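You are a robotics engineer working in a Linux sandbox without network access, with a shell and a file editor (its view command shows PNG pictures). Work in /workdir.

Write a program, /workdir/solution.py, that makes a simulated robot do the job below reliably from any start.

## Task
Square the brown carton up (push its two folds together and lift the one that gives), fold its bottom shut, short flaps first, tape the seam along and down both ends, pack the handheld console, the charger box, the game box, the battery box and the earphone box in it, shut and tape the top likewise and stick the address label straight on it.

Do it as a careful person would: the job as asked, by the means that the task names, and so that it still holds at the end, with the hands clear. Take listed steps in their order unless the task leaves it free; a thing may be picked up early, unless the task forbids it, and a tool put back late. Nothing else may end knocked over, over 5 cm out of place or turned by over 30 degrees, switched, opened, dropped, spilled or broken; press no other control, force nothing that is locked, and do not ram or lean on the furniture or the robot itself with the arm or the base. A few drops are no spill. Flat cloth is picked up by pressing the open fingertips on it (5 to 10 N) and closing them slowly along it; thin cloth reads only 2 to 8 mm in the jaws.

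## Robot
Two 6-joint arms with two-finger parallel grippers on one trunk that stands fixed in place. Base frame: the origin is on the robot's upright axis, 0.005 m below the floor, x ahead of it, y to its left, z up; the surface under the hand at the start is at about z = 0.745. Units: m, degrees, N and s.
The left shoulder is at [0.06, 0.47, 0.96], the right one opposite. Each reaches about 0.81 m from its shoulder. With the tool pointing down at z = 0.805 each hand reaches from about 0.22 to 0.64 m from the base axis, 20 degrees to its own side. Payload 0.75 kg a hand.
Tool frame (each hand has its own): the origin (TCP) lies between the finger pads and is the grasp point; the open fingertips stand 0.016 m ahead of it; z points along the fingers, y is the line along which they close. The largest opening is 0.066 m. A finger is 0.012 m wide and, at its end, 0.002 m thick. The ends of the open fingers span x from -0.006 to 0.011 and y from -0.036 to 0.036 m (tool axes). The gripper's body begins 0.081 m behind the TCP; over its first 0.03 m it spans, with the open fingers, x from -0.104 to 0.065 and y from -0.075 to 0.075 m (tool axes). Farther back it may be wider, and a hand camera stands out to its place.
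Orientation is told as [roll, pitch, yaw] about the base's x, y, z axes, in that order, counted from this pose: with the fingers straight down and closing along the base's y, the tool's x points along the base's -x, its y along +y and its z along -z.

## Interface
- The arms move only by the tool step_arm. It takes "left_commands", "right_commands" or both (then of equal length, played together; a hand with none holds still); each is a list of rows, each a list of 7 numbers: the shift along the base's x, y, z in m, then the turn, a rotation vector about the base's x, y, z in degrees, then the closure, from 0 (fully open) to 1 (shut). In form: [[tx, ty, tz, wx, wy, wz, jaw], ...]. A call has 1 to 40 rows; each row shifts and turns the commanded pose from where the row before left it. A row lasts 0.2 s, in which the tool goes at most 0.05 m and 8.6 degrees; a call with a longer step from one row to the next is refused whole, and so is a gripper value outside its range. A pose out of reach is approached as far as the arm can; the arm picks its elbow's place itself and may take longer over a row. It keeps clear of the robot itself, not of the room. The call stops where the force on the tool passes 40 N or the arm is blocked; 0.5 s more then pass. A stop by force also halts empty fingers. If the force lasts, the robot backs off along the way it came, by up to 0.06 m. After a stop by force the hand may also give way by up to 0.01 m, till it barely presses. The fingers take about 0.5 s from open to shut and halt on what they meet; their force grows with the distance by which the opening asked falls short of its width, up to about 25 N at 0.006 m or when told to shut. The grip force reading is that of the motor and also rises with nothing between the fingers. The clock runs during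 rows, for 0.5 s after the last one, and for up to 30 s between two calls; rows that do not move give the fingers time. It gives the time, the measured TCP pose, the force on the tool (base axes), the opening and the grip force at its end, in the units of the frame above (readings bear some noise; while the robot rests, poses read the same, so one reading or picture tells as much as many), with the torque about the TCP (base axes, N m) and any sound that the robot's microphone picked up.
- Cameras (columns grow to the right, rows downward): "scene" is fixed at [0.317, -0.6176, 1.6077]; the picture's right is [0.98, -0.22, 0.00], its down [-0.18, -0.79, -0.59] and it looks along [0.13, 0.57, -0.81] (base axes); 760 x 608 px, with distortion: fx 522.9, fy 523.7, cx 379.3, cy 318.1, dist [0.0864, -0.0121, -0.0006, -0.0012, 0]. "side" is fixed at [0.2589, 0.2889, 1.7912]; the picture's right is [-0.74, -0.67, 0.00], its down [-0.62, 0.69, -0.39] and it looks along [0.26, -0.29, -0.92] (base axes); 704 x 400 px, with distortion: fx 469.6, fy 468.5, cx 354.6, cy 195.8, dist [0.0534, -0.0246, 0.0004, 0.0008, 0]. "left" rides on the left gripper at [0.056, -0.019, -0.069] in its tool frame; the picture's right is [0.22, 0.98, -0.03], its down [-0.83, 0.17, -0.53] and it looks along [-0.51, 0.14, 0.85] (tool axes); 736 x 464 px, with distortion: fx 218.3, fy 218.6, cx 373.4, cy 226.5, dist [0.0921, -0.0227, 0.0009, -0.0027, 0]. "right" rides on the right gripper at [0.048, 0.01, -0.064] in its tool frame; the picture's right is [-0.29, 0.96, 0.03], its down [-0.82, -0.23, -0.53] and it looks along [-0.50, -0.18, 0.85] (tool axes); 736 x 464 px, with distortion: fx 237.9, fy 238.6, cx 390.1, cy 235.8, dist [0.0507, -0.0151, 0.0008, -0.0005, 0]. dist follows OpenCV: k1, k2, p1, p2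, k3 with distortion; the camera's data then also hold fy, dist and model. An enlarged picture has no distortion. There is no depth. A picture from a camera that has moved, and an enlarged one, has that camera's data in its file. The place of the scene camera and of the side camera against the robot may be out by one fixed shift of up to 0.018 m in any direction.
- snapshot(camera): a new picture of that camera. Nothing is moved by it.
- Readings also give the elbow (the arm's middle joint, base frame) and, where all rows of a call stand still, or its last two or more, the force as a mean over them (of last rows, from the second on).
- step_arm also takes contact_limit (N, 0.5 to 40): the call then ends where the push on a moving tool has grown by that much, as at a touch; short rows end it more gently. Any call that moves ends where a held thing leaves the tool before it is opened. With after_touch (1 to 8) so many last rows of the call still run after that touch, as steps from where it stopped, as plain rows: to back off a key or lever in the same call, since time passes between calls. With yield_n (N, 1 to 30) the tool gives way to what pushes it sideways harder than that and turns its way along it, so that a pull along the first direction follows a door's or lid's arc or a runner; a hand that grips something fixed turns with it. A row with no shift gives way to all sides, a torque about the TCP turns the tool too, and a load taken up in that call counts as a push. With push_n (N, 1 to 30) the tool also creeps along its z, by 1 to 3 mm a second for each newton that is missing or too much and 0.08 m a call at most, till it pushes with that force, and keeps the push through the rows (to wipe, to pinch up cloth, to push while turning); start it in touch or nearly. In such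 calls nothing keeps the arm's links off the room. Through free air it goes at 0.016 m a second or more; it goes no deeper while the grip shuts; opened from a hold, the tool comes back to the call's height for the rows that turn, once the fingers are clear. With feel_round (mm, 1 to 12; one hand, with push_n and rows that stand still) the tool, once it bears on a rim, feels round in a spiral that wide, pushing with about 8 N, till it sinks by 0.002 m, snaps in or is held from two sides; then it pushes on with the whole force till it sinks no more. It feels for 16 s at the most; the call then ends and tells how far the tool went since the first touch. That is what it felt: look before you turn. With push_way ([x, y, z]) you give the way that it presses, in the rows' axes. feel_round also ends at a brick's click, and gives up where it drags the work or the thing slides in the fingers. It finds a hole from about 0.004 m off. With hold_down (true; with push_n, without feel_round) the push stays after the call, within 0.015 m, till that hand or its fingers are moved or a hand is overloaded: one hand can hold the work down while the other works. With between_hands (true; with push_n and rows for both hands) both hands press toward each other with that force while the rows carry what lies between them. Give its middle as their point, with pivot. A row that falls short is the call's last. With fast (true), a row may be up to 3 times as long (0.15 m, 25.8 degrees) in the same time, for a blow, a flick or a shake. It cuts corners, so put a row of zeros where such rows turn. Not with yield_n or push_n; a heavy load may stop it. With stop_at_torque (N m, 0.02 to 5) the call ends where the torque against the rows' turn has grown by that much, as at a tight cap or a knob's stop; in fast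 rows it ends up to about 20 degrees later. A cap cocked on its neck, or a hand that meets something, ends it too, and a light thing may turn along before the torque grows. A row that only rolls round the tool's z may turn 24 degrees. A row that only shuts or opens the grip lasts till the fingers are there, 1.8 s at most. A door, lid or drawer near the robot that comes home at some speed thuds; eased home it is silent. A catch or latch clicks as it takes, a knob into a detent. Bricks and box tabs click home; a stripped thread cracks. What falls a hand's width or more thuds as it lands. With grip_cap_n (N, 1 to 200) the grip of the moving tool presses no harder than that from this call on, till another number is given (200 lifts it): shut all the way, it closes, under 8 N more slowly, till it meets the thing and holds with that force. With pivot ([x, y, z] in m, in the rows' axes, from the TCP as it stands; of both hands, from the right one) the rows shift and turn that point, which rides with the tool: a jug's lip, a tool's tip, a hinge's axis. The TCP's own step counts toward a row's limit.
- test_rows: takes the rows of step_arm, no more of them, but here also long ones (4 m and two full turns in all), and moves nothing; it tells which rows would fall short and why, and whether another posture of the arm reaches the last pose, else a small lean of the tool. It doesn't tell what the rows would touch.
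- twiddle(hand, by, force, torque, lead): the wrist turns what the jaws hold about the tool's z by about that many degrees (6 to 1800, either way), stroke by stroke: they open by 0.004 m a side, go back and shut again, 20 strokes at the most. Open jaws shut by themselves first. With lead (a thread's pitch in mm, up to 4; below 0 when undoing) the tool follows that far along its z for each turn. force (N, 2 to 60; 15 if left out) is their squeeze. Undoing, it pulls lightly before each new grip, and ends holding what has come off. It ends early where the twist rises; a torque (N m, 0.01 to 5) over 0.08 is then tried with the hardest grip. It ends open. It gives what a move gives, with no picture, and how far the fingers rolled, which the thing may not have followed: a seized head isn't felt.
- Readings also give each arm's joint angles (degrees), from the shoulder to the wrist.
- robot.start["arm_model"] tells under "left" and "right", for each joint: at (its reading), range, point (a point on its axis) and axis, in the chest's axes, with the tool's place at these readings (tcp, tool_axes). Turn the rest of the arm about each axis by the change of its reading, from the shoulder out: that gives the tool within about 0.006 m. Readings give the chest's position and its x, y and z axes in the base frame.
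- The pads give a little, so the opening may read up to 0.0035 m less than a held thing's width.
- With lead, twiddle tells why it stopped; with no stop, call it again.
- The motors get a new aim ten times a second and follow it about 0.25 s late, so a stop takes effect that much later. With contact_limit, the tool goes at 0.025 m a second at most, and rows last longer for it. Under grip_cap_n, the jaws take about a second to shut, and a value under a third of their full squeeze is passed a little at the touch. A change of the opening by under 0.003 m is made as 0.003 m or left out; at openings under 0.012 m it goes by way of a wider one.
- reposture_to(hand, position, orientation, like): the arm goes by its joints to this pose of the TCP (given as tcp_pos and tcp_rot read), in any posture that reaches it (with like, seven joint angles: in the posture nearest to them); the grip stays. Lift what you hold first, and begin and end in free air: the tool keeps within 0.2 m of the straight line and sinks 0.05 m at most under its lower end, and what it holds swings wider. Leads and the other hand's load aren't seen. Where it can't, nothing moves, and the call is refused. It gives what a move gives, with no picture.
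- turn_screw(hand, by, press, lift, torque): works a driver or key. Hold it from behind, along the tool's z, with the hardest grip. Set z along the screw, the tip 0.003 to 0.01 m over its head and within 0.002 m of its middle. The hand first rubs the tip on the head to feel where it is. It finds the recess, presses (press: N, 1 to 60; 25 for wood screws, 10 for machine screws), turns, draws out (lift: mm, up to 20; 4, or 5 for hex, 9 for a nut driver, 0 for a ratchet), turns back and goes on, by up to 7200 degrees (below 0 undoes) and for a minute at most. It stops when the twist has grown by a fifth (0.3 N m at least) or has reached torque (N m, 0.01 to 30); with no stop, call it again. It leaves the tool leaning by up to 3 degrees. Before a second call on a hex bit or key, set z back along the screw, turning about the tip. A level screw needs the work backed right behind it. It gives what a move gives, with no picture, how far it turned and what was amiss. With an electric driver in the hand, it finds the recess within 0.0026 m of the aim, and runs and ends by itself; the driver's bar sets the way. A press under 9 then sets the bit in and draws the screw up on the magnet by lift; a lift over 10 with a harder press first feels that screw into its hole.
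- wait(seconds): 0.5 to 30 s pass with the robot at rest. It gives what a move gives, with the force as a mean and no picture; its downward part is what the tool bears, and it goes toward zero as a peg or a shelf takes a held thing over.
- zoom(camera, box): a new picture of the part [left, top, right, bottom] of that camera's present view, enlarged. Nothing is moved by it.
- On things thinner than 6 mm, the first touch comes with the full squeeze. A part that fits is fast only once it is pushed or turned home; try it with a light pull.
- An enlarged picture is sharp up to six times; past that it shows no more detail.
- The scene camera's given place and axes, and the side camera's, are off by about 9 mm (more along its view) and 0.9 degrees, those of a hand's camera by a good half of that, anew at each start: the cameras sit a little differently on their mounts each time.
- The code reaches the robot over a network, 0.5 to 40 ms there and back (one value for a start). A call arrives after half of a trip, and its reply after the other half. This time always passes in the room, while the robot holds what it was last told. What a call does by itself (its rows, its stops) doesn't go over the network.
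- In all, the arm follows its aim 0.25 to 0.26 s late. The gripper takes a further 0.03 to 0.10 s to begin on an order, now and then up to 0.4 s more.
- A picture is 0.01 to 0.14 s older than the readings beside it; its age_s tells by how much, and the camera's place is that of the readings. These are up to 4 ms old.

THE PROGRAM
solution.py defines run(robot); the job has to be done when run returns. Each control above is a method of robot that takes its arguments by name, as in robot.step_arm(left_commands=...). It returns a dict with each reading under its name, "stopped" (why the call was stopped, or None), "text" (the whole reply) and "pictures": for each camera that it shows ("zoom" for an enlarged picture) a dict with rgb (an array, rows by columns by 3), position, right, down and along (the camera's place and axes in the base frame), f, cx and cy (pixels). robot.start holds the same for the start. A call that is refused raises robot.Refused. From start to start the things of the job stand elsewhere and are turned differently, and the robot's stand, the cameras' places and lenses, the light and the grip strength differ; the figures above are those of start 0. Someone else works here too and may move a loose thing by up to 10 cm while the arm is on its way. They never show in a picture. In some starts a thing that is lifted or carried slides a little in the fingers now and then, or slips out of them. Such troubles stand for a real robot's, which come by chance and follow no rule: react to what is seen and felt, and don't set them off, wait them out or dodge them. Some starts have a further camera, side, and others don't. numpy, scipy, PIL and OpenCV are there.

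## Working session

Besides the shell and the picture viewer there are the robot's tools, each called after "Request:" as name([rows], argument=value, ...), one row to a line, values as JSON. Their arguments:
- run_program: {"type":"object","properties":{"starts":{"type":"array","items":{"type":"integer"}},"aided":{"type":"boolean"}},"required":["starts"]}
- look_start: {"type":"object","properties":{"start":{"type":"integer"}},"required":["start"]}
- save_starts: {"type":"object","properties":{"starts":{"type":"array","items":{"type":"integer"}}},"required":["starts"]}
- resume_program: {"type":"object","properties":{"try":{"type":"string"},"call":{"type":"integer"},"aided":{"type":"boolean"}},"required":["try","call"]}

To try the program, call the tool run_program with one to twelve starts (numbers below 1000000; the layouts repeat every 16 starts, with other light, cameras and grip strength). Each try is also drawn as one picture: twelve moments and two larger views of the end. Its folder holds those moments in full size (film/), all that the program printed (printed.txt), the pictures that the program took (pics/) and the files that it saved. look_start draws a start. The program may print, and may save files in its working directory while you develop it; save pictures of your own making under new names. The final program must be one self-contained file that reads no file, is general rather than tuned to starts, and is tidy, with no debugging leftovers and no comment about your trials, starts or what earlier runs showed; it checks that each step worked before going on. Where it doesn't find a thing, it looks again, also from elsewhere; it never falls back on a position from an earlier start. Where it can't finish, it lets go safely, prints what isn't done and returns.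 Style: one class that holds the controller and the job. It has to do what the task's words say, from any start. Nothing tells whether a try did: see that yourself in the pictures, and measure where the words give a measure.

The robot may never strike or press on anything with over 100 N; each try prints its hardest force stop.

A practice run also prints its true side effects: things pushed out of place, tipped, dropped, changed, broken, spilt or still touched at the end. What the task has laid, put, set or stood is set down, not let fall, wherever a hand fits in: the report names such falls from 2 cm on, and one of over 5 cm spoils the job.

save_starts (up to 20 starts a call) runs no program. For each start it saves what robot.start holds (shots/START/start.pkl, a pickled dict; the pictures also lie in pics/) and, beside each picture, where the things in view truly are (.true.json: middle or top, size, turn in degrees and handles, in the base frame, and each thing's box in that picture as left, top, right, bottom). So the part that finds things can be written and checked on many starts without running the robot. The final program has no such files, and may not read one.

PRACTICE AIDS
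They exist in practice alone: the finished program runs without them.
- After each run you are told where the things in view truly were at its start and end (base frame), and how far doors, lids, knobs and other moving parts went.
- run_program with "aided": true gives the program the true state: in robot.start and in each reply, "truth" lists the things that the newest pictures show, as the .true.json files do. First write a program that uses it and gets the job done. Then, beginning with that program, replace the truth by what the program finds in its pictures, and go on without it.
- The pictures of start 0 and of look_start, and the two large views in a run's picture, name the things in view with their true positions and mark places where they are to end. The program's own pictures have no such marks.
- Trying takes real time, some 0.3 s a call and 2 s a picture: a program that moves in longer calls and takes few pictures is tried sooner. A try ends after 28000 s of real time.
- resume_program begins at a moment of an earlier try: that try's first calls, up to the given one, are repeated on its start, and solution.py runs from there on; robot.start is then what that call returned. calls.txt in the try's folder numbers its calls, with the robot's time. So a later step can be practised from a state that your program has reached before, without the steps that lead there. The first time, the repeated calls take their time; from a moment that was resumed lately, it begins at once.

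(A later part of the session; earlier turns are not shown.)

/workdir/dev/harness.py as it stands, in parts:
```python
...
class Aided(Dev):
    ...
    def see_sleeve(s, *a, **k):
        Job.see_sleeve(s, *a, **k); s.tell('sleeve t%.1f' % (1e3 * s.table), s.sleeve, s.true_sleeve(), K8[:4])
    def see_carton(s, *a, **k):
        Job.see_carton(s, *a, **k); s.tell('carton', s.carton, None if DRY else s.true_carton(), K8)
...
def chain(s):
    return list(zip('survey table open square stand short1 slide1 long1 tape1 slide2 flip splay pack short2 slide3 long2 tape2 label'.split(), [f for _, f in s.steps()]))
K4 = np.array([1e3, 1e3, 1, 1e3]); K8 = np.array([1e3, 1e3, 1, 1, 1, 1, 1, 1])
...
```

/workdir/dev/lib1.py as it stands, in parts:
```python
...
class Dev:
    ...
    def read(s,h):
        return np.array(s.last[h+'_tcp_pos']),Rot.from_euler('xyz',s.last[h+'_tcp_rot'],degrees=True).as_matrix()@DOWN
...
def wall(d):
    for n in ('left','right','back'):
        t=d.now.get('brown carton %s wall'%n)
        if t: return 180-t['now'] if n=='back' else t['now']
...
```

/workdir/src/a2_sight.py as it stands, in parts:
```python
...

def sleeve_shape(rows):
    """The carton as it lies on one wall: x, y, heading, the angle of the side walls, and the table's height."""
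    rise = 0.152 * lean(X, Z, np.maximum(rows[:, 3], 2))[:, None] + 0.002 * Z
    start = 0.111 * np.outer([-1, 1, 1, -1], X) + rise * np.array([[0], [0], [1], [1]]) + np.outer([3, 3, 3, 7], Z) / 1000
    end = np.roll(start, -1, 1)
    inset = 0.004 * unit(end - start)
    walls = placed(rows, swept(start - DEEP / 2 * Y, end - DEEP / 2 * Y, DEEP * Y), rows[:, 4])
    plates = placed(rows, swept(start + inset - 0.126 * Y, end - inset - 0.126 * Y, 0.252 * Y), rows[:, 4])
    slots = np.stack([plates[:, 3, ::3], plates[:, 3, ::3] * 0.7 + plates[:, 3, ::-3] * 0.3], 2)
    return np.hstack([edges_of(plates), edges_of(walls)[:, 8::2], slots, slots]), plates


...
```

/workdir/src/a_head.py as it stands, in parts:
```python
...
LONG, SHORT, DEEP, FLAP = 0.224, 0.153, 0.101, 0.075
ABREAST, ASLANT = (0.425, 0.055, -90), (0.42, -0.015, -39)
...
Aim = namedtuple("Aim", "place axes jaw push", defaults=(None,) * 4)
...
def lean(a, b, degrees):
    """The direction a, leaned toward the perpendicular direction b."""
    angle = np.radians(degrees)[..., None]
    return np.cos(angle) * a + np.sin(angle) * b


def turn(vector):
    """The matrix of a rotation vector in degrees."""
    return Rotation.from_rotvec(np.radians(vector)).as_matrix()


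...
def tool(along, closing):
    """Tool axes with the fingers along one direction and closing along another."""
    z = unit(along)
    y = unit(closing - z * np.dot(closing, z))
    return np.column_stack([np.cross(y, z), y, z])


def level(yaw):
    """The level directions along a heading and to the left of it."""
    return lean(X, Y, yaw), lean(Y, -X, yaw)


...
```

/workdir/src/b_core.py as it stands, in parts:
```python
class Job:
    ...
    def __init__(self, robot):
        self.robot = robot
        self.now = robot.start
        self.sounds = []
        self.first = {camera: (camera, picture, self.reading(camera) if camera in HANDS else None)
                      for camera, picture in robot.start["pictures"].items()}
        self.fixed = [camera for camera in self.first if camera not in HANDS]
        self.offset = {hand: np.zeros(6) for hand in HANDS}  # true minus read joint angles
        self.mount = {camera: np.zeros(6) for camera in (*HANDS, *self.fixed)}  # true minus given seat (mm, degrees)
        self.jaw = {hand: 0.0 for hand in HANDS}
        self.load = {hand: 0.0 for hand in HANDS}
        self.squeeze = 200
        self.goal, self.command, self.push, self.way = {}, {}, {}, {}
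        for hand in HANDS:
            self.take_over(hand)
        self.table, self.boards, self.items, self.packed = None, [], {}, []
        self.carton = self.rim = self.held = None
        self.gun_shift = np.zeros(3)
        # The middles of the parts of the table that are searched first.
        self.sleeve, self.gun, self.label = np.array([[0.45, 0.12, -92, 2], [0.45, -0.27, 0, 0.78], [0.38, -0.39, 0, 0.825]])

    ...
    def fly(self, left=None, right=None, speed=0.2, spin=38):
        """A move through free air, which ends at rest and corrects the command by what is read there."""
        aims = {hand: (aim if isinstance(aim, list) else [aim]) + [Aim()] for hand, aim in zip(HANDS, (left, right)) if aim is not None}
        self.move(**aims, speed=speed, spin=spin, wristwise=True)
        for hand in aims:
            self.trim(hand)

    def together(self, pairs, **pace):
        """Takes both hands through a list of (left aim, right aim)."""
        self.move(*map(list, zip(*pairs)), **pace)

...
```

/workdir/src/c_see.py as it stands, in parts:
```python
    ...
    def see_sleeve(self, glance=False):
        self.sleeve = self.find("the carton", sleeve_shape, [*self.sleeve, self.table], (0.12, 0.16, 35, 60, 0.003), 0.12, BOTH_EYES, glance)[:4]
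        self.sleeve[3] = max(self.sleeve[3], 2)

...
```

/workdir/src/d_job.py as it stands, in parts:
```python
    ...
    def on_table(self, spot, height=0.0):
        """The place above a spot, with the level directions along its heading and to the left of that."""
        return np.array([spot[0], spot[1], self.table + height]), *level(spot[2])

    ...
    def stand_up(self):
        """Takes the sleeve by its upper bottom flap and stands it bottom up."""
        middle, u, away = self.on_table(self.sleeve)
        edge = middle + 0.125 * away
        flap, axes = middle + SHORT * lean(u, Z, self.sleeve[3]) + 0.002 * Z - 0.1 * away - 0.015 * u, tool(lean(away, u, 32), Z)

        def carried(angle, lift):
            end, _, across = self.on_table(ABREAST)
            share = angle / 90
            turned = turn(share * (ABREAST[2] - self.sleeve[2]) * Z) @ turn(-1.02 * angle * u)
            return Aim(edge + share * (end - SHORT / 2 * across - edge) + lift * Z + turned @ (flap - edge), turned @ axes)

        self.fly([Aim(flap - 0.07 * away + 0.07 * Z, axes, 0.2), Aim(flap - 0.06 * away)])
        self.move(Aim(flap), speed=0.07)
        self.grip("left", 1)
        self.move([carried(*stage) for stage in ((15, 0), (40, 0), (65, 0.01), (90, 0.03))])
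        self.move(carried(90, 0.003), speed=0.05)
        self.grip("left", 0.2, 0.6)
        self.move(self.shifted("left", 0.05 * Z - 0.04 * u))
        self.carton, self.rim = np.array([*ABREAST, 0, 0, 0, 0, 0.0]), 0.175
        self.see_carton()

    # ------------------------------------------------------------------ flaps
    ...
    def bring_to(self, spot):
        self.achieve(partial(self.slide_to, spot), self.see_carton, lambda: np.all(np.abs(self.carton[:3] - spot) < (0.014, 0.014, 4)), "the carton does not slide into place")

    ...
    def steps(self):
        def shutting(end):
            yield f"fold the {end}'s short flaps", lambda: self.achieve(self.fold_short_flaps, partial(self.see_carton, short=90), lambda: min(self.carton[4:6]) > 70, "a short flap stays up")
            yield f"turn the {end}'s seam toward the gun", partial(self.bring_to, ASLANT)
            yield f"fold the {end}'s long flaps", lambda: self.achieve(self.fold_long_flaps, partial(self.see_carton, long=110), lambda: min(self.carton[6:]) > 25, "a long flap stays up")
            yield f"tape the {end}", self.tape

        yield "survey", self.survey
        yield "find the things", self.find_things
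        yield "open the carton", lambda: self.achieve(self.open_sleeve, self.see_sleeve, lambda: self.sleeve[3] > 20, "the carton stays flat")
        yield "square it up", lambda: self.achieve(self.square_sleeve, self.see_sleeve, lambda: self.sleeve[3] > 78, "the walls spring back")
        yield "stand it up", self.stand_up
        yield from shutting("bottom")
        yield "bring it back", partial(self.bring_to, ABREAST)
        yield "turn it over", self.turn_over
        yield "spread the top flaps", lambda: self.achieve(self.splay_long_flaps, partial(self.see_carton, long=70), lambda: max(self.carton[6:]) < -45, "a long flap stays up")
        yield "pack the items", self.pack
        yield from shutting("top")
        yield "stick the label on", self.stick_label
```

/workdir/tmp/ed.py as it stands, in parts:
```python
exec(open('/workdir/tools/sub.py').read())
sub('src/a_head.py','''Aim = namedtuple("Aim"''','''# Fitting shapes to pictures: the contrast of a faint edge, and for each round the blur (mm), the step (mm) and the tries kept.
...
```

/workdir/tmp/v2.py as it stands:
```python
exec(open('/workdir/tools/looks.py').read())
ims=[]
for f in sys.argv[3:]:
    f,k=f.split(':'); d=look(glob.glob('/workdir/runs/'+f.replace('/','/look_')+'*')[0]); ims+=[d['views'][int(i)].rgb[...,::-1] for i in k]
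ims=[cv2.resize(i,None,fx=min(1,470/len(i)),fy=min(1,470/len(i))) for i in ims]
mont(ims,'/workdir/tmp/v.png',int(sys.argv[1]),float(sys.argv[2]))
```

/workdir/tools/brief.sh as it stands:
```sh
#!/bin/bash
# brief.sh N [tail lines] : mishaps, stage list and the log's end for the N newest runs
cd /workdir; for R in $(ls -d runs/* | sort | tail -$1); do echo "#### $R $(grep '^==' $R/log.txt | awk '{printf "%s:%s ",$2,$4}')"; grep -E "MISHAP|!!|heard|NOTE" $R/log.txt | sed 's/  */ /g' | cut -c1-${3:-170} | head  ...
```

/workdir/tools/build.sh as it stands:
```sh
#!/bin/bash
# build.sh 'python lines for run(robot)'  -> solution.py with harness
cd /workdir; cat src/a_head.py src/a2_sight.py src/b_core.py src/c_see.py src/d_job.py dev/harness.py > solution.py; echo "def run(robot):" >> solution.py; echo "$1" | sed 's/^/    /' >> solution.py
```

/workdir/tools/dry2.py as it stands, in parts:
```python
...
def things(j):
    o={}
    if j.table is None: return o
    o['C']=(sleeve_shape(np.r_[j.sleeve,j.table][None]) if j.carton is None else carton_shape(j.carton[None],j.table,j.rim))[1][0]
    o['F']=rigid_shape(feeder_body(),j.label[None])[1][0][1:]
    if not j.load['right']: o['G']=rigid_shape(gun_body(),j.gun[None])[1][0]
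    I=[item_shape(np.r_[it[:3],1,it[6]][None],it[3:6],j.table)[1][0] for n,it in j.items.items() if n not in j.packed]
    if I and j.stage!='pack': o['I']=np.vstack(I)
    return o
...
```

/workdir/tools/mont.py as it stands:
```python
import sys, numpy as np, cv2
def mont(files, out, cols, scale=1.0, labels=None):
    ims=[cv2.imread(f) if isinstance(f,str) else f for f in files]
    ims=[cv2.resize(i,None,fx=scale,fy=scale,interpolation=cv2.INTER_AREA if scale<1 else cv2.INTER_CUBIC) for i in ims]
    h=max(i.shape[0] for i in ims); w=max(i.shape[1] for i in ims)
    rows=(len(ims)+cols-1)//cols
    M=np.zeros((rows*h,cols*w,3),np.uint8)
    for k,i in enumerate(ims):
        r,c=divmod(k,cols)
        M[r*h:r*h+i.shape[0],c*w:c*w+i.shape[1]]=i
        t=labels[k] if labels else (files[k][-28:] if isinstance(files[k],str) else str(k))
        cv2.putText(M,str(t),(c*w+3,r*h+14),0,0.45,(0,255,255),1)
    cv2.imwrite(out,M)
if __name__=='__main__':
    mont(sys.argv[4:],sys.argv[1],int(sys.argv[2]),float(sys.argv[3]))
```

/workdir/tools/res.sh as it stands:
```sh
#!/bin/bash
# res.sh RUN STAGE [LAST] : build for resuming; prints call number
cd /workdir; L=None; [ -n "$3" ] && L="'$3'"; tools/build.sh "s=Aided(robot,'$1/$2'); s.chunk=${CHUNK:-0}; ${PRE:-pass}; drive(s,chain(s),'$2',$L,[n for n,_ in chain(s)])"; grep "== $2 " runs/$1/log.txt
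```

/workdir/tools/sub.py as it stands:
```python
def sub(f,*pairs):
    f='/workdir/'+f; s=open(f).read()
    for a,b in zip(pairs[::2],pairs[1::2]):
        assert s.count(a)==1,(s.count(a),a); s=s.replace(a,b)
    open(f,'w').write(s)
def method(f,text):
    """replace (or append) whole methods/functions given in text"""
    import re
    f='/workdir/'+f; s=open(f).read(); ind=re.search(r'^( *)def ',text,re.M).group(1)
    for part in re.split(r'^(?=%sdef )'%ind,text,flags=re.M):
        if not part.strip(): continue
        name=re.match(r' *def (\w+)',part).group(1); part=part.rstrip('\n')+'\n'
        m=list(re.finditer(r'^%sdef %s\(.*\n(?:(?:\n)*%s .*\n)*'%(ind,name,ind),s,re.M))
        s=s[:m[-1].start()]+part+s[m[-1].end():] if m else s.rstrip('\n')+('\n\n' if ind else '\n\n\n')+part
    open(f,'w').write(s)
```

Request:
resume_program(try="076_start3", call=153, aided=true)

```text
start 3: the program ran to its end; ended at 412 s after 80 calls; force stops 1, the hardest at 42 N; side effects: pk carton left top is still touched; pk carton back top is still touched; pk carton right top is still touched; picture: runs/078_start3/film.png
truly, at the start (base frame, m): brown carton middle [0.487, 0.044, 0.751], turned -101.0 degrees; handheld console middle [0.553, 0.242, 0.767], turned 154.0 degrees; brown carton inside top [0.444, 0.053, 0.827], turned -101.0 degrees; charger box middle [0.659, 0.319, 0.773], turned -67.0 degrees; game box middle [0.548, 0.349, 0.766], turned -35.0 degrees; battery box middle [0.68, 0.433, 0.767], turned 139.0 degrees; earphone box middle [0.575, 0.471, 0.769], turned -85.0 degrees; address label middle [0.291, -0.361, 0.832], turned -104.0 degrees; brown carton back bottom flap middle [0.371, -0.086, 0.76], turned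 to 0.0 degrees (shut 90.0, open 0.0); black job board middle [0.594, 0.367, 0.753], turned -24.0 degrees; brown carton right bottom flap middle [0.368, -0.121, 0.753], turned to -0.0 degrees (shut 90.0, open 0.0); brown carton back wall middle [0.458, -0.103, 0.76], turned to 178.0 degrees (shut 90.0, open 0.0); brown carton front bottom flap middle [0.4, 0.061, 0.751], turned to 0.0 degrees (shut 90.0, open 0.0); brown carton left bottom flap middle [0.411, 0.095, 0.757], turned to 0.0 degrees (shut 90.0, open 0.0); red tape gun middle [0.376, -0.261, 0.786], turned -14.0 degrees; brown carton left wall middle [0.494, 0.078, 0.757], turned to 2.0 degrees (shut 90.0, open 0.0)
truly, at the end (base frame, m): brown carton middle [0.598, 0.052, 0.801], turned -92.0 degrees; handheld console middle [0.554, 0.246, 0.767], turned 156.0 degrees; brown carton inside top [0.521, 0.054, 0.757], turned -92.0 degrees; charger box middle [0.659, 0.32, 0.773], turned -67.0 degrees; game box middle [0.548, 0.35, 0.766], turned -35.0 degrees; battery box middle [0.681, 0.434, 0.767], turned 139.0 degrees; earphone box middle [0.575, 0.472, 0.769], turned -85.0 degrees; address label middle [0.291, -0.361, 0.832], turned -104.0 degrees; brown carton right top flap middle [0.517, -0.058, 0.886], turned to 0.2 degrees (shut 90.0, open 0.0); brown carton left top flap middle [0.525, 0.165, 0.886], turned to 0.9 degrees (shut 90.0, open 0.0); brown carton back top flap middle [0.446, 0.055, 0.89], turned to 1.5 degrees (shut 90.0, open 0.0); brown carton left wall middle [0.525, 0.165, 0.801], turned to 89.2 degrees (shut 90.0, open 0.0); brown carton right wall middle [0.517, -0.058, 0.801], turned to 89.2 degrees (shut 90.0, open 0.0); brown carton back wall middle [0.445, 0.055, 0.801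], turned to 90.8 degrees (shut 90.0, open 0.0); brown carton left bottom flap middle [0.524, 0.127, 0.754], turned to 89.9 degrees (shut 90.0, open 0.0); brown carton right bottom flap middle [0.518, -0.02, 0.754], turned to 89.9 degrees (shut 90.0, open 0.0)
truly, parts that move: brown carton back bottom flap turns from 90 (shut) to 0 (open) degrees: 0 at the start, 0 to 90.3 on the way, 90.3 at the end; brown carton right bottom flap turns from 90 (shut) to 0 (open) degrees: -0 at the start, -0 to 90.1 on the way, 89.9 at the end; brown carton back wall turns from 90 (shut) to 0 (open) degrees: 178 at the start, 90.7 to 178 on the way, 90.8 at the end; brown carton front bottom flap turns from 90 (shut) to 0 (open) degrees: 0 at the start, 0 to 90.3 on the way, 90.2 at the end; brown carton left bottom flap turns from 90 (shut) to 0 (open) degrees: 0 at the start, 0 to 90.1 on the way, 89.9 at the end; brown carton left wall turns from 90 (shut) to 0 (open) degrees: 2 at the start, 2 to 89.3 on the way, 89.2 at the end; brown carton right wall turns from 90 (shut) to 0 (open) degrees: 89.2 at the start, 89.2 to 89.3 on the way, 89.2 at the end; brown carton front top flap turns from 90 (shut) to 0 (open) degrees: 2.1 at the start, 1.1 to 2.1 on the way, 1.1 at the end
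```

```bash
cd /workdir; tools/brief.sh 1 40
```

```text
#### runs/078_start3 tape1:153 slide2:216 flip:224 
 heard 203 ['snap']
 !! 233 stopped in row 7 (left hand): the force on the tool passed its limit at 42 N (the readings are from after the stop); the commanded pose is now the measured one ['
...
== tape1 call 153 t 249 cpu 0
 gun [384,-259,-14,784] err [8,2,0,-2] [0.51] #15
 gun [384,-260,-14,782] err [8,1,0,-4] [0.35] #16
 gun [422,-269,-14,785] err [7,1,0,-1] [0.47] #17
 held ([0,-1,-1],[-0.7,1.0,-0.6]) true-seen ([-1,-7,6],[-0.1,0.8,0.6]) [0.43]
 carton [425,-12,-36,-1,90,90,90,90] err [9,2,0,0,0,0,0,0] [0.32] #19
== slide2 call 216 t 363 cpu 4
 carton [422,55,-90,-1,90,82,90,83] err [8,1,0,0,0,-8,0,-7] [0.28] #20
== flip call 224 t 380 cpu 5
RuntimeError: the arms were stopped: stopped in row 7 (left hand): the force on the tool passed its limit at 42 N (the readings are from after the stop); the commanded po
```

```bash
cd /workdir && grep -E '^   (19[89]|20[0-4]|22[4-9]|23[0-9]) ' runs/078_start3/log.txt | sed 's/  */ /g; s/, /,/g; s/[a-z]*[BTW]=[-0-9]* //g' | cut -c1-200; python3 tools/mont.py tmp/v.png 2 0.8 $(ls runs/078_start3/film/* | tail -2)
```

```text
 198 r [223,152,1032] err [-1,0,1] F [0,2,1] w21.6/27 q3 65 roller [-138,-1,-21] slip [0,0,1] box [416,-14,-36,-1,90,90,90,90]
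 199 l [421,59,927] err [0,1,0] F [5,-4,13] w65.8/0 q3 59 r [228,148,1029] err [0,-1,4] F [-5,1,1] w23.2/27 q3 66 roller [-127,-4,-19] slip [0,-2,-6] box [416,-14,-36,-1,90,90,90,90]
 200 r [233,147,1043] err [5,-2,-2] F [-3,5,-2] w24.0/27 q3 65 roller [-129,-7,-11] slip [0,-3,-9] box [416,-14,-36,-1,90,90,90,90]
 201 r [232,146,1026] err [4,-3,1] F [-4,3,0] w24.2/28 q3 66 roller [-130,-10,-29] slip [1,-3,-9] box [416,-14,-36,-1,90,90,90,90]
 202 r [232,147,1000] err [4,-2,3] F [-4,2,2] w24.4/27 q3 68 roller [-130,-9,-54] slip [1,-4,-10] box [416,-14,-36,-1,90,90,90,90]
 203 r [279,111,1041] err [5,-3,4] F [-1,2,0] w24.4/28 q3 79 roller [-138,-9,-51] slip [1,-4,-9] box [416,-14,-36,-1,90,90,90,90]
 204 l [421,59,927] err [0,1,0] F [-3,2,11] w65.6/0 q3 59 r [255,128,1040] err [-1,-1,1] F [1,3,0] w22.8/27 q3 76 roller [-169,-5,-54] slip [0,-2,-5] box [416,-14,-36,-1,90,90,90,90]
 225 l [403,209,966] err [0,-1,0] F [-1,1,-1] w0.0/21 q3 124 r [400,-100,967] err [-1,0,0] F [1,0,-1] w0.0/21 q3 114 C[337,55,875] -91/90
 226 l [404,190,838] err [1,0,1] F [1,0,-1] w0.0/22 q3 139 r [402,-81,836] err [0,-1,0] F [1,1,-2] w0.0/21 q3 127 C[337,55,875] -91/90
 227 l [403,170,856] err [1,0,-1] F [-1,12,-3] w0.0/22 q3 138 r [403,-59,859] err [2,1,2] F [-1,-12,-1] w0.0/21 q3 124 C[349,54,904] -89/101
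 228 l [424,169,907] err [-1,-1,0] F [1,12,-2] w0.0/22 q3 94 r [424,-60,908] err [-1,0,1] F [1,-12,0] w0.0/21 q3 81 C[457,53,902] -90/141
 229 l [425,196,874] err [0,1,0] F [0,0,-2] w0.0/21 q3 100 r [425,-85,875] err [0,0,0] F [-1,1,-1] w0.0/21 q3 90 C[561,62,801] -88/90
 230 l [425,190,845] err [0,0,0] F [0,1,-1] w0.0/21 q3 135 r [425,-80,845] err [0,0,0] F [1,0,-2] w0.0/22 q3 123 C[561,62,801] -88/90
 231 l [416,157,868] err [-9,-13,3] F [0,-1,0] w0.0/22 q3 134 r [415,-47,872] err [-10,13,7] F [0,0,-1] w0.0/22 q3 120 C[568,54,801] -91/90
 232 l [439,157,913] err [-6,-13,6] F [0,0,1] w0.0/21 q3 88 r [437,-46,914] err [-8,14,7] F [1,1,1] w0.0/21 q3 75 C[593,53,801] -92/90
 233 l [446,157,912] err [1,-38,47] F [-12,4,4] w0.0/22 q3 95 r [441,-45,914] err [-4,40,48] F [-10,-5,6] w0.0/21 q3 84 C[598,52,801] -92/90
 233 l [446,157,912] err [0,0,0] F [-3,1,-1] w0.0/22 q3 88 r [441,-45,914] err [0,0,0] F [-1,0,1] w0.0/21 q3 76 C[598,52,801] -92/90
```

View /workdir/tmp/v.png

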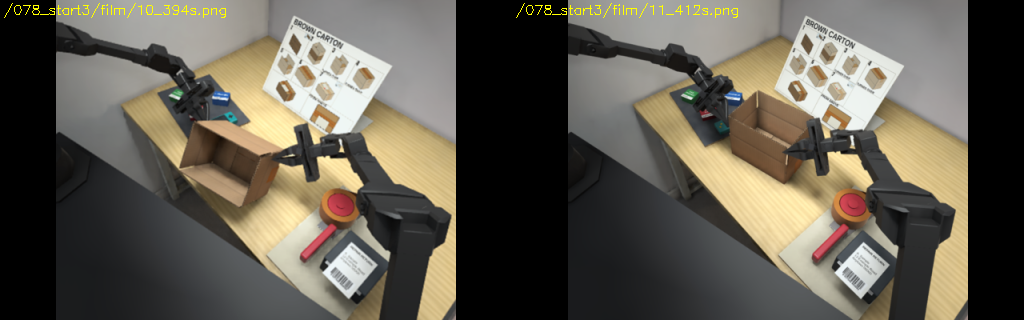

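```bash
cd /workdir && grep -A16 'def turn_over' runs/063_start9/solution.py; grep -E '^   [0-9]+ ' runs/063_start9/log.txt | sed 's/  */ /g; s/, /,/g; s/[a-z]*[BTW]=[-0-9]* //g' | cut -c1-200
```

```text
    def turn_over(self):
        """Lifts the carton between both hands and rolls it onto its side, and from there onto its bottom."""
        def rolled(roll, height, apart=0.0, force=0):
            middle, e, _ = self.on_table(self.carton, height)
            return [Aim(middle - (LONG / 2 + 0.003 + apart) * way, turn(roll * e) @ tool(lean(-Z, way, 56), -e), 1, force * way) for way in (e, -e)]

        self.fly(*rolled(48, 0.2, 0.04))
        for before, after in ((0.105, 0.078), (0.078, 0.074)):
            self.fly(*rolled(48, before, 0.02))
            self.together([rolled(48, before), rolled(48, before, 0, 12), rolled(48, before + 0.02, 0, 12)], speed=0.05)
            self.together([rolled(roll, 0.15, 0, 12) for roll in range(33, -43, -15)], spin=25)
            self.together([rolled(-42, after, 0, 12), rolled(-42, after), rolled(-42, after, 0.02)], speed=0.05)
        self.together([rolled(-42, 0.2, 0.04)])
        self.carton[3:], self.rim = 0, 0.104
        self.see_carton()

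    def splay_long_flaps(self):
 183 l [427,211,939] err [1,1,-1] F [1,-2,-1] w 0 q3 133 r [425,-100,941] err [-1,0,1] F [0,0,-1] w 0 q3 123 C[349,56,867] -90/90
 184 l [426,191,845] err [0,1,0] F [0,0,-1] w 0 q3 133 r [429,-82,846] err [3,-2,1] F [0,0,-2] w 0 q3 121 C[349,56,867] -90/90
 185 l [427,169,864] err [1,-1,-1] F [0,13,-1] w 0 q3 131 r [429,-60,862] err [3,0,-3] F [0,-15,-3] w 0 q3 118 C[350,54,885] -89/90
 186 l [426,170,888] err [0,0,-2] F [0,14,-1] w 0 q3 91 r [424,-60,889] err [-2,0,-1] F [2,-13,-1] w 0 q3 79 C[452,54,968] -91/179
 187 l [426,187,817] err [0,-3,-1] F [0,0,0] w 0 q3 92 r [426,-79,819] err [0,1,1] F [0,0,-1] w 0 q3 81 C[453,55,896] -91/180
 188 l [428,188,817] err [1,-2,-1] F [0,-1,-1] w 0 q3 132 r [425,-79,817] err [-1,1,-1] F [-1,-1,-1] w 0 q3 120 C[453,55,896] -91/180
 189 l [427,170,837] err [1,0,-1] F [1,12,-3] w 0 q3 131 r [428,-59,836] err [1,1,-2] F [1,-12,-3] w 0 q3 118 C[454,55,913] -90/179
 190 l [424,170,889] err [-2,0,-1] F [1,13,-1] w 0 q3 91 r [427,-59,890] err [1,1,0] F [1,-11,-1] w 0 q3 79 C[506,56,860] -91/88
 191 l [425,189,814] err [-1,-1,0] F [0,0,-1] w 0 q3 92 r [424,-79,816] err [-2,1,2] F [-1,1,-1] w 0 q3 81 C[508,56,792] -90/90
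 192 l [426,209,940] err [0,-1,0] F [-1,-1,-1] w 0 q3 93 r [425,-99,938] err [-1,1,-2] F [1,1,-1] w 0 q3 83 C[508,56,792] -90/90
 193 l [322,224,1049] err [-2,-1,0] F [-1,-1,0] w 66 q3 90 r [337,-153,1059] err [2,1,-1] F [0,0,-2] w 66 q3 84 C[508,56,792] -90/90
```

```bash
cd /workdir && cat > tmp/e.py <<'E'
exec(open('/workdir/tools/sub.py').read())
s=open('/workdir/src/d_job.py').read()
i=s.index('    def turn_over'); j=s.index('    def splay_long_flaps')
s=s[:i]+'''    def lay_down(self):
        """Tips the carton onto its far wall. The hands take it off its middle, so that its weight turns it the same way."""
        def tipped(angle, lift=0.0, apart=0.0, force=0):
            middle, e, _ = self.on_table(start + angle / 90 * (end - start), lean(X, Y, angle) @ [0.115, 0.113, 0] + lift)
            return [Aim(middle - (LONG / 2 + 0.003 + apart) * way, turn((48 - angle) * e) @ tool(lean(-Z, way, 56), -e), 1, force * way) for way in (e, -e)]

        self.bring_to(ABREAST)
        start, end = self.carton[:3] - 0.035 * level(self.carton[2])[1], ABREAST + 0.03 * X
        self.fly(*map(list, zip(tipped(20, 0.07, 0.04), tipped(0, 0.02, 0.025), tipped(0, 0, 0.02))))
        self.together([tipped(0), tipped(0, 0, 0, 18)], speed=0.05)
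        self.together([tipped(angle, np.interp(angle, (15, 45), (0, 0.015)), 0, 18) for angle in range(15, 91, 15)], spin=25)
        self.together([tipped(90, 0, 0, 18), tipped(90), tipped(90, 0, 0.012), tipped(85, 0.03, 0.025)], speed=0.05)
        self.fly(*tipped(70, 0.07, 0.04))
        self.sleeve, self.upright = np.r_[end + 0.01 * X, 90], False

'''+s[j:]
open('/workdir/src/d_job.py','w').write(s)
sub('src/d_job.py','''"""Takes the sleeve by its upper bottom flap and stands it bottom up."""''','''"""Takes the lying carton by its upper near flap and stands it on its far end."""''',
"edge = middle + 0.125 * away","edge = middle + (self.rim - DEEP / 2) * away",
'''        self.carton, self.rim = np.array([*ABREAST, 0, 0, 0, 0, 0.0]), 0.175
        self.see_carton()
''','''        self.carton, self.upright = np.r_[ABREAST, np.zeros(5)], True
        self.see_carton()
''',
'''        yield "bring it back", partial(self.bring_to, ABREAST)
        yield "turn it over", self.turn_over
''','''        yield "lay it down", self.lay_down
        yield "stand it on its bottom", self.stand_up
''',
"        self.sleeve, self.upright = np.r_[end + 0.01 * X, 90], False\n","        self.sleeve, self.rim, self.upright = np.r_[end + 0.01 * X, 90], 0.104, False\n        self.see_sleeve()\n")
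sub('src/a2_sight.py','def sleeve_shape(rows):','def sleeve_shape(rows, rim):','0.252 * Y','(rim + 0.077) * Y')
sub('src/c_see.py','"the carton", sleeve_shape,','"the carton", partial(sleeve_shape, rim=self.rim),')
sub('src/b_core.py',"self.carton = self.rim = self.held = None","self.carton, self.upright, self.rim, self.held = None, False, 0.175, None")
sub('tools/dry2.py',"sleeve_shape(np.r_[j.sleeve,j.table][None]) if j.carton is None","sleeve_shape(np.r_[j.sleeve,j.table][None],j.rim) if not j.upright")
sub('dev/harness.py',"slide2 flip","lay stand2")
E
python3 tmp/e.py; tools/build.sh "s=Aided(robot); drive(s,chain(s),None,None,())" && for k in 12 5; do echo "## $k"; python3 tools/dry2.py $k 2>&1 | grep -E '^(!!|lay|stand|Trace|  )' | cut -c1-420; done; cp runs/078_start3/slide2.pkl runs/078_start3/lay.pkl;  tools/res.sh 078_start3 lay
```

```text
## 12
!! stand2 110 the left hand cannot get to [0.51 0.07 0.92]
stand lq3=43@29 lq5=14@29 lz=-10@26
lay 
stand2 110:lbodyC11@7% lq5=9@110 lz=-10@107
## 5
!! stand2 101 the left hand cannot get to [0.51 0.07 0.92]
stand lq3=43@29 lq5=14@29 lz=-9@26
lay 
stand2 101:lbodyC11@7% lq5=9@101 lz=-9@98
```

Request:
resume_program(try="078_start3", call=216, aided=true)

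```text
start 3: the program ran to its end; ended at 409 s after 21 calls; force stops 0; side effects: none; picture: runs/079_start3/film.png
truly, at the start (base frame, m): brown carton middle [0.487, 0.044, 0.751], turned -101.0 degrees; handheld console middle [0.553, 0.242, 0.767], turned 154.0 degrees; brown carton inside top [0.444, 0.053, 0.827], turned -101.0 degrees; charger box middle [0.659, 0.319, 0.773], turned -67.0 degrees; game box middle [0.548, 0.349, 0.766], turned -35.0 degrees; battery box middle [0.68, 0.433, 0.767], turned 139.0 degrees; earphone box middle [0.575, 0.471, 0.769], turned -85.0 degrees; address label middle [0.291, -0.361, 0.832], turned -104.0 degrees; brown carton back bottom flap middle [0.371, -0.086, 0.76], turned to 0.0 degrees (shut 90.0, open 0.0); black job board middle [0.594, 0.367, 0.753], turned -24.0 degrees; brown carton right bottom flap middle [0.368, -0.121, 0.753], turned to -0.0 degrees (shut 90.0, open 0.0); brown carton back wall middle [0.458, -0.103, 0.76], turned to 178.0 degrees (shut 90.0, open 0.0); brown carton front bottom flap middle [0.4, 0.061, 0.751], turned to 0.0 degrees (shut 90.0, open 0.0); brown carton left bottom flap middle [0.411, 0.095, 0.757], turned to 0.0 degrees (shut 90.0, open 0.0); red tape gun middle [0.376, -0.261, 0.786], turned -14.0 degrees; brown carton left wall middle [0.494, 0.078, 0.757], turned to 2.0 degrees (shut 90.0, open 0.0)
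truly, at the end (base frame, m): brown carton middle [0.543, 0.044, 0.801], turned -96.0 degrees; handheld console middle [0.554, 0.246, 0.767], turned 156.0 degrees; brown carton inside top [0.466, 0.051, 0.757], turned -96.0 degrees; charger box middle [0.659, 0.32, 0.773], turned -67.0 degrees; game box middle [0.548, 0.35, 0.766], turned -35.0 degrees; battery box middle [0.681, 0.434, 0.767], turned 139.0 degrees; earphone box middle [0.575, 0.472, 0.769], turned -85.0 degrees; address label middle [0.291, -0.361, 0.832], turned -104.0 degrees; brown carton back top flap middle [0.39, 0.057, 0.89], turned to 0.8 degrees (shut 90.0, open 0.0); brown carton back wall middle [0.389, 0.057, 0.801], turned to 90.8 degrees (shut 90.0, open 0.0); brown carton left top flap middle [0.477, 0.161, 0.886], turned to 0.9 degrees (shut 90.0, open 0.0); brown carton right top flap middle [0.455, -0.06, 0.886], turned to 1.5 degrees (shut 90.0, open 0.0); brown carton back bottom flap middle [0.427, 0.053, 0.751], turned to 90.3 degrees (shut 90.0, open 0.0); brown carton left wall middle [0.477, 0.162, 0.801], turned to 89.2 degrees (shut 90.0, open 0.0); brown carton front top flap middle [0.542, 0.044, 0.89], turned to 0.5 degrees (shut 90.0, open 0.0); brown carton left bottom flap middle [0.474, 0.124, 0.755], turned to 90.0 degrees (shut 90.0, open 0.0)
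truly, parts that move: brown carton back bottom flap turns from 90 (shut) to 0 (open) degrees: 0 at the start, 0 to 90.3 on the way, 90.3 at the end; brown carton right bottom flap turns from 90 (shut) to 0 (open) degrees: -0 at the start, -0 to 90.1 on the way, 90 at the end; brown carton back wall turns from 90 (shut) to 0 (open) degrees: 178 at the start, 90.7 to 178 on the way, 90.8 at the end; brown carton front bottom flap turns from 90 (shut) to 0 (open) degrees: 0 at the start, 0 to 90.3 on the way, 90.2 at the end; brown carton left bottom flap turns from 90 (shut) to 0 (open) degrees: 0 at the start, 0 to 90.1 on the way, 90 at the end; brown carton left wall turns from 90 (shut) to 0 (open) degrees: 2 at the start, 2 to 89.3 on the way, 89.2 at the end; brown carton right wall turns from 90 (shut) to 0 (open) degrees: 89.2 at the start, 89.2 to 89.2 on the way, 89.2 at the end; brown carton front top flap turns from 90 (shut) to 0 (open) degrees: 2.1 at the start, 0.5 to 2.1 on the way, 0.5 at the end
```

```bash
cd /workdir; tools/brief.sh 1 50
```

```text
#### runs/079_start3 lay:216 stand2:234 
...
== lay call 216 t 363 cpu 0
 carton [422,54,-90,0,90,82,90,83] err [9,1,0,1,0,-8,0,-7] [0.29] #20
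 sleeve t746.7 [491,49,-93,90] err [-21,-2,0,1] [0.14] #21
== stand2 call 234 t 400 cpu 2
RuntimeError: the left hand cannot get to [0.51 0.07 0.93]
```

```bash
cd /workdir && grep -E '^   (22[4-9]|23[0-9]) ' runs/079_start3/log.txt | sed 's/  */ /g; s/, /,/g; s/[a-z]*[BTW]=[-0-9]* //g' | cut -c1-200; python3 tmp/v2.py 2 0.7 079_start3/020:01 079_start3/021:0123
```

```text
 225 l [388,189,862] err [0,0,0] F [1,0,-1] w0.0/22 q3 140 r [387,-81,860] err [0,0,-1] F [2,1,-2] w0.0/22 q3 128 C[336,54,875] -90/90
 226 l [390,169,861] err [2,0,-1] F [1,18,0] w0.0/21 q3 139 r [387,-59,862] err [0,2,1] F [-2,-19,-2] w0.0/21 q3 125 C[337,55,876] -90/90
 227 l [453,169,875] err [-2,-1,0] F [-1,17,0] w0.0/21 q3 83 r [453,-60,875] err [-2,0,1] F [3,-17,-1] w0.0/22 q3 70 C[476,53,894] -92/133
 228 l [452,194,900] err [1,-1,0] F [-1,0,-1] w0.0/22 q3 88 r [450,-86,899] err [-1,-1,0] F [-1,0,-1] w0.0/22 q3 77 C[512,51,801] -93/90
 229 l [439,209,964] err [-1,-1,1] F [0,0,-1] w0.0/22 q3 96 r [437,-101,962] err [-3,-1,0] F [-1,1,0] w0.0/22 q3 87 C[512,51,801] -93/90
 230 l [335,235,1054] err [0,1,-1] F [1,0,0] w65.6/0 q3 92 r [331,-171,1053] err [0,-1,-1] F [-1,0,-2] w65.6/0 q3 83 C[512,51,801] -93/90
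 235 l [333,72,901] err [1,0,-1] F [0,0,-1] w52.8/0 q3 133 C[512,51,801] -93/90
 236 l [392,70,901] err [0,0,0] F [0,0,-1] w52.8/0 q3 127 C[542,44,801] -96/90
 237 l [392,70,901] err [1,0,-1] F [0,-1,0] w0.0/21 q3 127 C[543,44,801] -96/90
 237 l [392,70,901] err [1,0,-1] F [0,-1,0] w0.0/21 q3 127 r [331,-171,1053] err [0,0,-1] F [0,0,-1] w65.6/0 q3 83 C[543,44,801] -96/90
```

View /workdir/tmp/v.png

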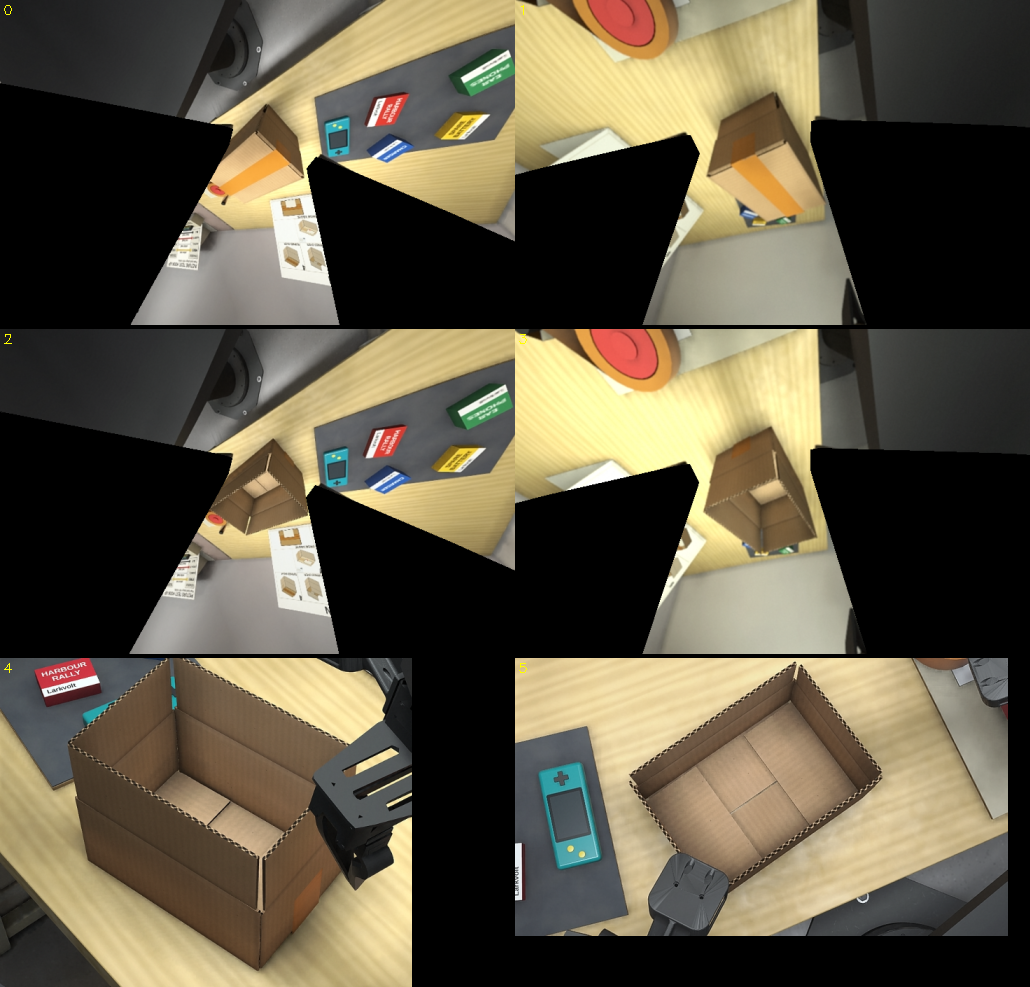

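```bash
cd /workdir && CHUNK=3 tools/res.sh 078_start3 lay lay; true
```

```text
(no output)
```

Request:
resume_program(try="078_start3", call=216, aided=true)

```text
start 3: the program ran to its end; ended at 424 s after 62 calls; force stops 0; side effects: none; picture: runs/080_start3/film.png
truly, at the start (base frame, m): brown carton middle [0.487, 0.044, 0.751], turned -101.0 degrees; handheld console middle [0.553, 0.242, 0.767], turned 154.0 degrees; brown carton inside top [0.444, 0.053, 0.827], turned -101.0 degrees; charger box middle [0.659, 0.319, 0.773], turned -67.0 degrees; game box middle [0.548, 0.349, 0.766], turned -35.0 degrees; battery box middle [0.68, 0.433, 0.767], turned 139.0 degrees; earphone box middle [0.575, 0.471, 0.769], turned -85.0 degrees; address label middle [0.291, -0.361, 0.832], turned -104.0 degrees; brown carton back bottom flap middle [0.371, -0.086, 0.76], turned to 0.0 degrees (shut 90.0, open 0.0); black job board middle [0.594, 0.367, 0.753], turned -24.0 degrees; brown carton right bottom flap middle [0.368, -0.121, 0.753], turned to -0.0 degrees (shut 90.0, open 0.0); brown carton back wall middle [0.458, -0.103, 0.76], turned to 178.0 degrees (shut 90.0, open 0.0); brown carton front bottom flap middle [0.4, 0.061, 0.751], turned to 0.0 degrees (shut 90.0, open 0.0); brown carton left bottom flap middle [0.411, 0.095, 0.757], turned to 0.0 degrees (shut 90.0, open 0.0); red tape gun middle [0.376, -0.261, 0.786], turned -14.0 degrees; brown carton left wall middle [0.494, 0.078, 0.757], turned to 2.0 degrees (shut 90.0, open 0.0)
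truly, at the end (base frame, m): brown carton middle [0.364, 0.055, 0.904], turned -89.0 degrees; handheld console middle [0.554, 0.246, 0.767], turned 156.0 degrees; charger box middle [0.659, 0.32, 0.773], turned -67.0 degrees; game box middle [0.548, 0.35, 0.766], turned -35.0 degrees; battery box middle [0.681, 0.434, 0.767], turned 139.0 degrees; earphone box middle [0.575, 0.472, 0.769], turned -85.0 degrees; address label middle [0.291, -0.361, 0.832], turned -104.0 degrees; brown carton front top flap middle [0.276, 0.053, 0.904], turned to 0.7 degrees (shut 90.0, open 0.0); brown carton left wall middle [0.363, 0.165, 0.827], turned to 89.2 degrees (shut 90.0, open 0.0); brown carton left top flap middle [0.278, 0.164, 0.827], turned to 0.9 degrees (shut 90.0, open 0.0); brown carton right top flap middle [0.281, -0.059, 0.828], turned to -0.0 degrees (shut 90.0, open 0.0); brown carton right wall middle [0.366, -0.058, 0.827], turned to 89.2 degrees (shut 90.0, open 0.0); brown carton left bottom flap middle [0.41, 0.128, 0.828], turned to 89.9 degrees (shut 90.0, open 0.0); brown carton front bottom flap middle [0.415, 0.055, 0.866], turned to 90.2 degrees (shut 90.0, open 0.0); brown carton right bottom flap middle [0.412, -0.019, 0.827], turned to 89.9 degrees (shut 90.0, open 0.0); red tape gun middle [0.418, -0.272, 0.786], turned -14.0 degrees
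truly, parts that move: brown carton back bottom flap turns from 90 (shut) to 0 (open) degrees: 0 at the start, 0 to 90.3 on the way, 90.3 at the end; brown carton right bottom flap turns from 90 (shut) to 0 (open) degrees: -0 at the start, -0 to 90 on the way, 89.9 at the end; brown carton back wall turns from 90 (shut) to 0 (open) degrees: 178 at the start, 90.8 to 178 on the way, 90.8 at the end; brown carton front bottom flap turns from 90 (shut) to 0 (open) degrees: 0 at the start, 0 to 90.3 on the way, 90.2 at the end; brown carton left bottom flap turns from 90 (shut) to 0 (open) degrees: 0 at the start, 0 to 90 on the way, 89.9 at the end; brown carton left wall turns from 90 (shut) to 0 (open) degrees: 2 at the start, 2 to 89.2 on the way, 89.2 at the end; brown carton right wall turns from 90 (shut) to 0 (open) degrees: 89.2 at the start, 89.2 to 89.2 on the way, 89.2 at the end; brown carton front top flap turns from 90 (shut) to 0 (open) degrees: 1.3 at the start, 0.6 to 1.3 on the way, 0.7 at the end
```

```bash
cd /workdir && grep -E '^   [0-9]+ .*F \[[-0-9]*, [12][0-9],' -A2 $(ls -d runs/* | tail -1)/log.txt | sed 's/  */ /g; s/, /,/g; s/[a-z]*[BTW]=[-0-9]* //g; s/w0.0.2. q3 [0-9]* //g' | cut -c1-200
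```

```text
 254 l [391,170,861] err [2,0,-1] F [-1,15,-1] r [389,-58,862] err [1,1,0] F [-1,-16,-1] C[339,55,875] -90/90
 255 l [391,171,861] err [2,0,-1] F [0,18,-2] r [389,-58,862] err [1,1,0] F [-2,-21,-1] C[339,55,875] -90/90
 256 l [396,170,876] err [1,-1,-1] F [0,18,-2] r [396,-59,879] err [1,1,2] F [0,-19,-1] C[348,54,897] -89/99
 257 l [402,170,890] err [1,0,-1] F [0,19,-2] r [402,-58,892] err [0,2,1] F [1,-19,-1] C[358,55,918] -89/108
 258 l [408,170,902] err [0,0,-1] F [0,18,-2] r [407,-58,904] err [0,1,1] F [-1,-18,0] C[369,55,936] -90/120
 259 l [413,170,913] err [0,-1,-1] F [-1,18,-3] r [413,-58,915] err [-1,1,2] F [0,-19,-1] C[399,54,954] -90/157
 260 l [421,169,921] err [-1,-1,-2] F [-1,18,-2] r [422,-59,924] err [0,1,1] F [1,-18,-2] C[415,54,963] -90/169
 261 l [432,169,915] err [-1,-1,-2] F [0,19,-2] r [433,-59,918] err [0,0,1] F [0,-19,-1] C[436,53,955] -91/176
 262 l [443,169,900] err [-1,-1,-1] F [-1,18,-1] r [443,-60,900] err [-1,0,0] F [1,-18,-2] C[455,53,934] -91/161
 263 l [454,170,877] err [-1,0,3] F [1,19,2] r [455,-59,879] err [0,1,4] F [3,-17,1] C[474,54,908] -91/148
 264 l [456,169,861] err [1,-1,1] F [1,14,0] r [456,-59,862] err [1,1,2] F [1,-15,0] C[478,54,906] -91/147
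 265 l [458,170,860] err [3,0,1] F [10,2,-2] r [457,-60,862] err [2,0,3] F [9,-1,-1] C[451,54,911] -91/156
 266 l [454,181,861] err [-1,-1,1] F [-1,0,-1] r [455,-71,860] err [0,1,0] F [-1,0,-1] C[364,55,904] -89/180
```

```bash
cd /workdir && cat > tmp/e.py <<'E'
exec(open('/workdir/tools/sub.py').read())
method('src/d_job.py','''    def lay_down(self):
        """Lifts the carton between both hands, at its centre of gravity, and rolls it onto its far wall."""
        def rolled(spot, roll, height, apart=0.0, force=0):
            middle, e, _ = self.on_table(spot, height)
            return [Aim(middle - (LONG / 2 + 0.003 + apart) * way, turn(roll * e) @ tool(lean(-Z, way, 56), -e), 1, force * way) for way in (e, -e)]

        self.bring_to(ABREAST)
        start, end = self.carton[:3] - 0.004 * X, ABREAST + 0.03 * X
        self.fly(*map(list, zip(rolled(start, 25, 0.22, 0.04), rolled(start, 66, 0.135, 0.025), rolled(start, 66, 0.113, 0.02))))
        self.together([rolled(start, 66, 0.113), rolled(start, 66, 0.113, 0, 20), rolled(start, 66, 0.13, 0, 20)], speed=0.05)
        self.together([rolled(end, roll, 0.15, 0, 20) for roll in range(51, -25, -15)], spin=25)
        self.together([rolled(end, -24, 0.081, 0, 20), rolled(end, -24, 0.081), rolled(end, -24, 0.081, 0.012), rolled(end, -20, 0.11, 0.025)], speed=0.05)
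        self.fly(*rolled(end, -10, 0.21, 0.04))
        self.sleeve, self.rim, self.upright = np.r_[end + 0.012 * X, 90], 0.104, False
        self.see_sleeve()
''')
sub('src/d_job.py',"turned = turn(share * (ABREAST[2] - self.sleeve[2]) * Z) @","turned = turn((share * (ABREAST[2] - self.sleeve[2]) + 10 * np.sin(np.pi * share)) * Z) @")
E
python3 tmp/e.py; tools/build.sh "s=Aided(robot); drive(s,chain(s),None,None,())" && for k in 12 5 3; do echo "## $k"; python3 tools/dry2.py $k 2>&1 | grep -E '^(!!|lay|stand|Trace|  )' | cut -c1-420; done;  tools/res.sh 078_start3 lay
```

```text
## 12
stand lq3=43@29 lz=-10@26
lay 104:rbodyG7@39% 
stand2 lq5=18@110 lz=-10@107
## 5
stand lq3=43@29 lz=-9@26
lay 
stand2 lq5=19@101 lz=-9@98
## 3
stand lq3=42@29 lz=-5@26
lay 
stand2 lq5=19@110 lz=-5@107
```

Request:
resume_program(try="078_start3", call=216, aided=true)

```text
start 3: the program ran to its end; ended at 778 s after 226 calls; force stops 0; side effects: none; picture: runs/081_start3/film.png
truly, at the start (base frame, m): brown carton middle [0.487, 0.044, 0.751], turned -101.0 degrees; handheld console middle [0.553, 0.242, 0.767], turned 154.0 degrees; brown carton inside top [0.444, 0.053, 0.827], turned -101.0 degrees; charger box middle [0.659, 0.319, 0.773], turned -67.0 degrees; game box middle [0.548, 0.349, 0.766], turned -35.0 degrees; battery box middle [0.68, 0.433, 0.767], turned 139.0 degrees; earphone box middle [0.575, 0.471, 0.769], turned -85.0 degrees; address label middle [0.291, -0.361, 0.832], turned -104.0 degrees; brown carton back bottom flap middle [0.371, -0.086, 0.76], turned to 0.0 degrees (shut 90.0, open 0.0); black job board middle [0.594, 0.367, 0.753], turned -24.0 degrees; brown carton right bottom flap middle [0.368, -0.121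, 0.753], turned to -0.0 degrees (shut 90.0, open 0.0); brown carton back wall middle [0.458, -0.103, 0.76], turned to 178.0 degrees (shut 90.0, open 0.0); brown carton front bottom flap middle [0.4, 0.061, 0.751], turned to 0.0 degrees (shut 90.0, open 0.0); brown carton left bottom flap middle [0.411, 0.095, 0.757], turned to 0.0 degrees (shut 90.0, open 0.0); red tape gun middle [0.376, -0.261, 0.786], turned -14.0 degrees; brown carton left wall middle [0.494, 0.078, 0.757], turned to 2.0 degrees (shut 90.0, open 0.0)
truly, at the end (base frame, m): brown carton middle [0.462, 0.048, 0.801], turned -38.0 degrees; handheld console middle [0.362, 0.033, 0.766], turned -127.0 degrees; charger box middle [0.395, -0.039, 0.769], turned 51.0 degrees; game box middle [0.484, -0.037, 0.765], turned 51.0 degrees; battery box middle [0.439, 0.019, 0.762], turned -128.0 degrees; earphone box middle [0.438, 0.019, 0.784], turned -38.0 degrees; address label middle [0.291, -0.361, 0.832], turned -104.0 degrees; label feeder middle [0.316, -0.368, 0.794], turned -104.0 degrees; cream job board middle [0.368, -0.321, 0.753], turned -104.0 degrees; red tape gun middle [0.42, -0.273, 0.786], turned -14.0 degrees; brown carton left top flap middle [0.357, 0.032, 0.848], turned to 90.0 degrees (shut 90.0, open 0.0); brown carton left wall middle [0.327, 0.055, 0.801], turned to 89.5 degrees (shut 90.0, open 0.0); brown carton front top flap middle [0.438, 0.018, 0.852], turned to 90.3 degrees (shut 90.0, open 0.0); brown carton back top flap middle [0.392, -0.044, 0.852], turned to 90.3 degrees (shut 90.0, open 0.0); brown carton left bottom flap middle [0.357, 0.032, 0.754], turned to 89.7 degrees (shut 90.0, open 0.0); red plug middle [0.357, -0.75, 0.754], turned 4.0 degrees
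truly, parts that move: brown carton back bottom flap turns from 90 (shut) to 0 (open) degrees: 0 at the start, 0 to 90.3 on the way, 90 at the end; brown carton right bottom flap turns from 90 (shut) to 0 (open) degrees: -0 at the start, -0 to 90 on the way, 89.8 at the end; brown carton back wall turns from 90 (shut) to 0 (open) degrees: 178 at the start, 90.5 to 178 on the way, 90.5 at the end; brown carton front bottom flap turns from 90 (shut) to 0 (open) degrees: 0 at the start, 0 to 90.3 on the way, 90 at the end; brown carton left bottom flap turns from 90 (shut) to 0 (open) degrees: 0 at the start, 0 to 90 on the way, 89.7 at the end; brown carton left wall turns from 90 (shut) to 0 (open) degrees: 2 at the start, 2 to 89.5 on the way, 89.5 at the end; brown carton right wall turns from 90 (shut) to 0 (open) degrees: 89.2 at the start, 89.2 to 89.5 on the way, 89.5 at the end; brown carton front top flap turns from 90 (shut) to 0 (open) degrees: 1.3 at the start, -110 to 90.3 on the way, 90.3 at the end
```

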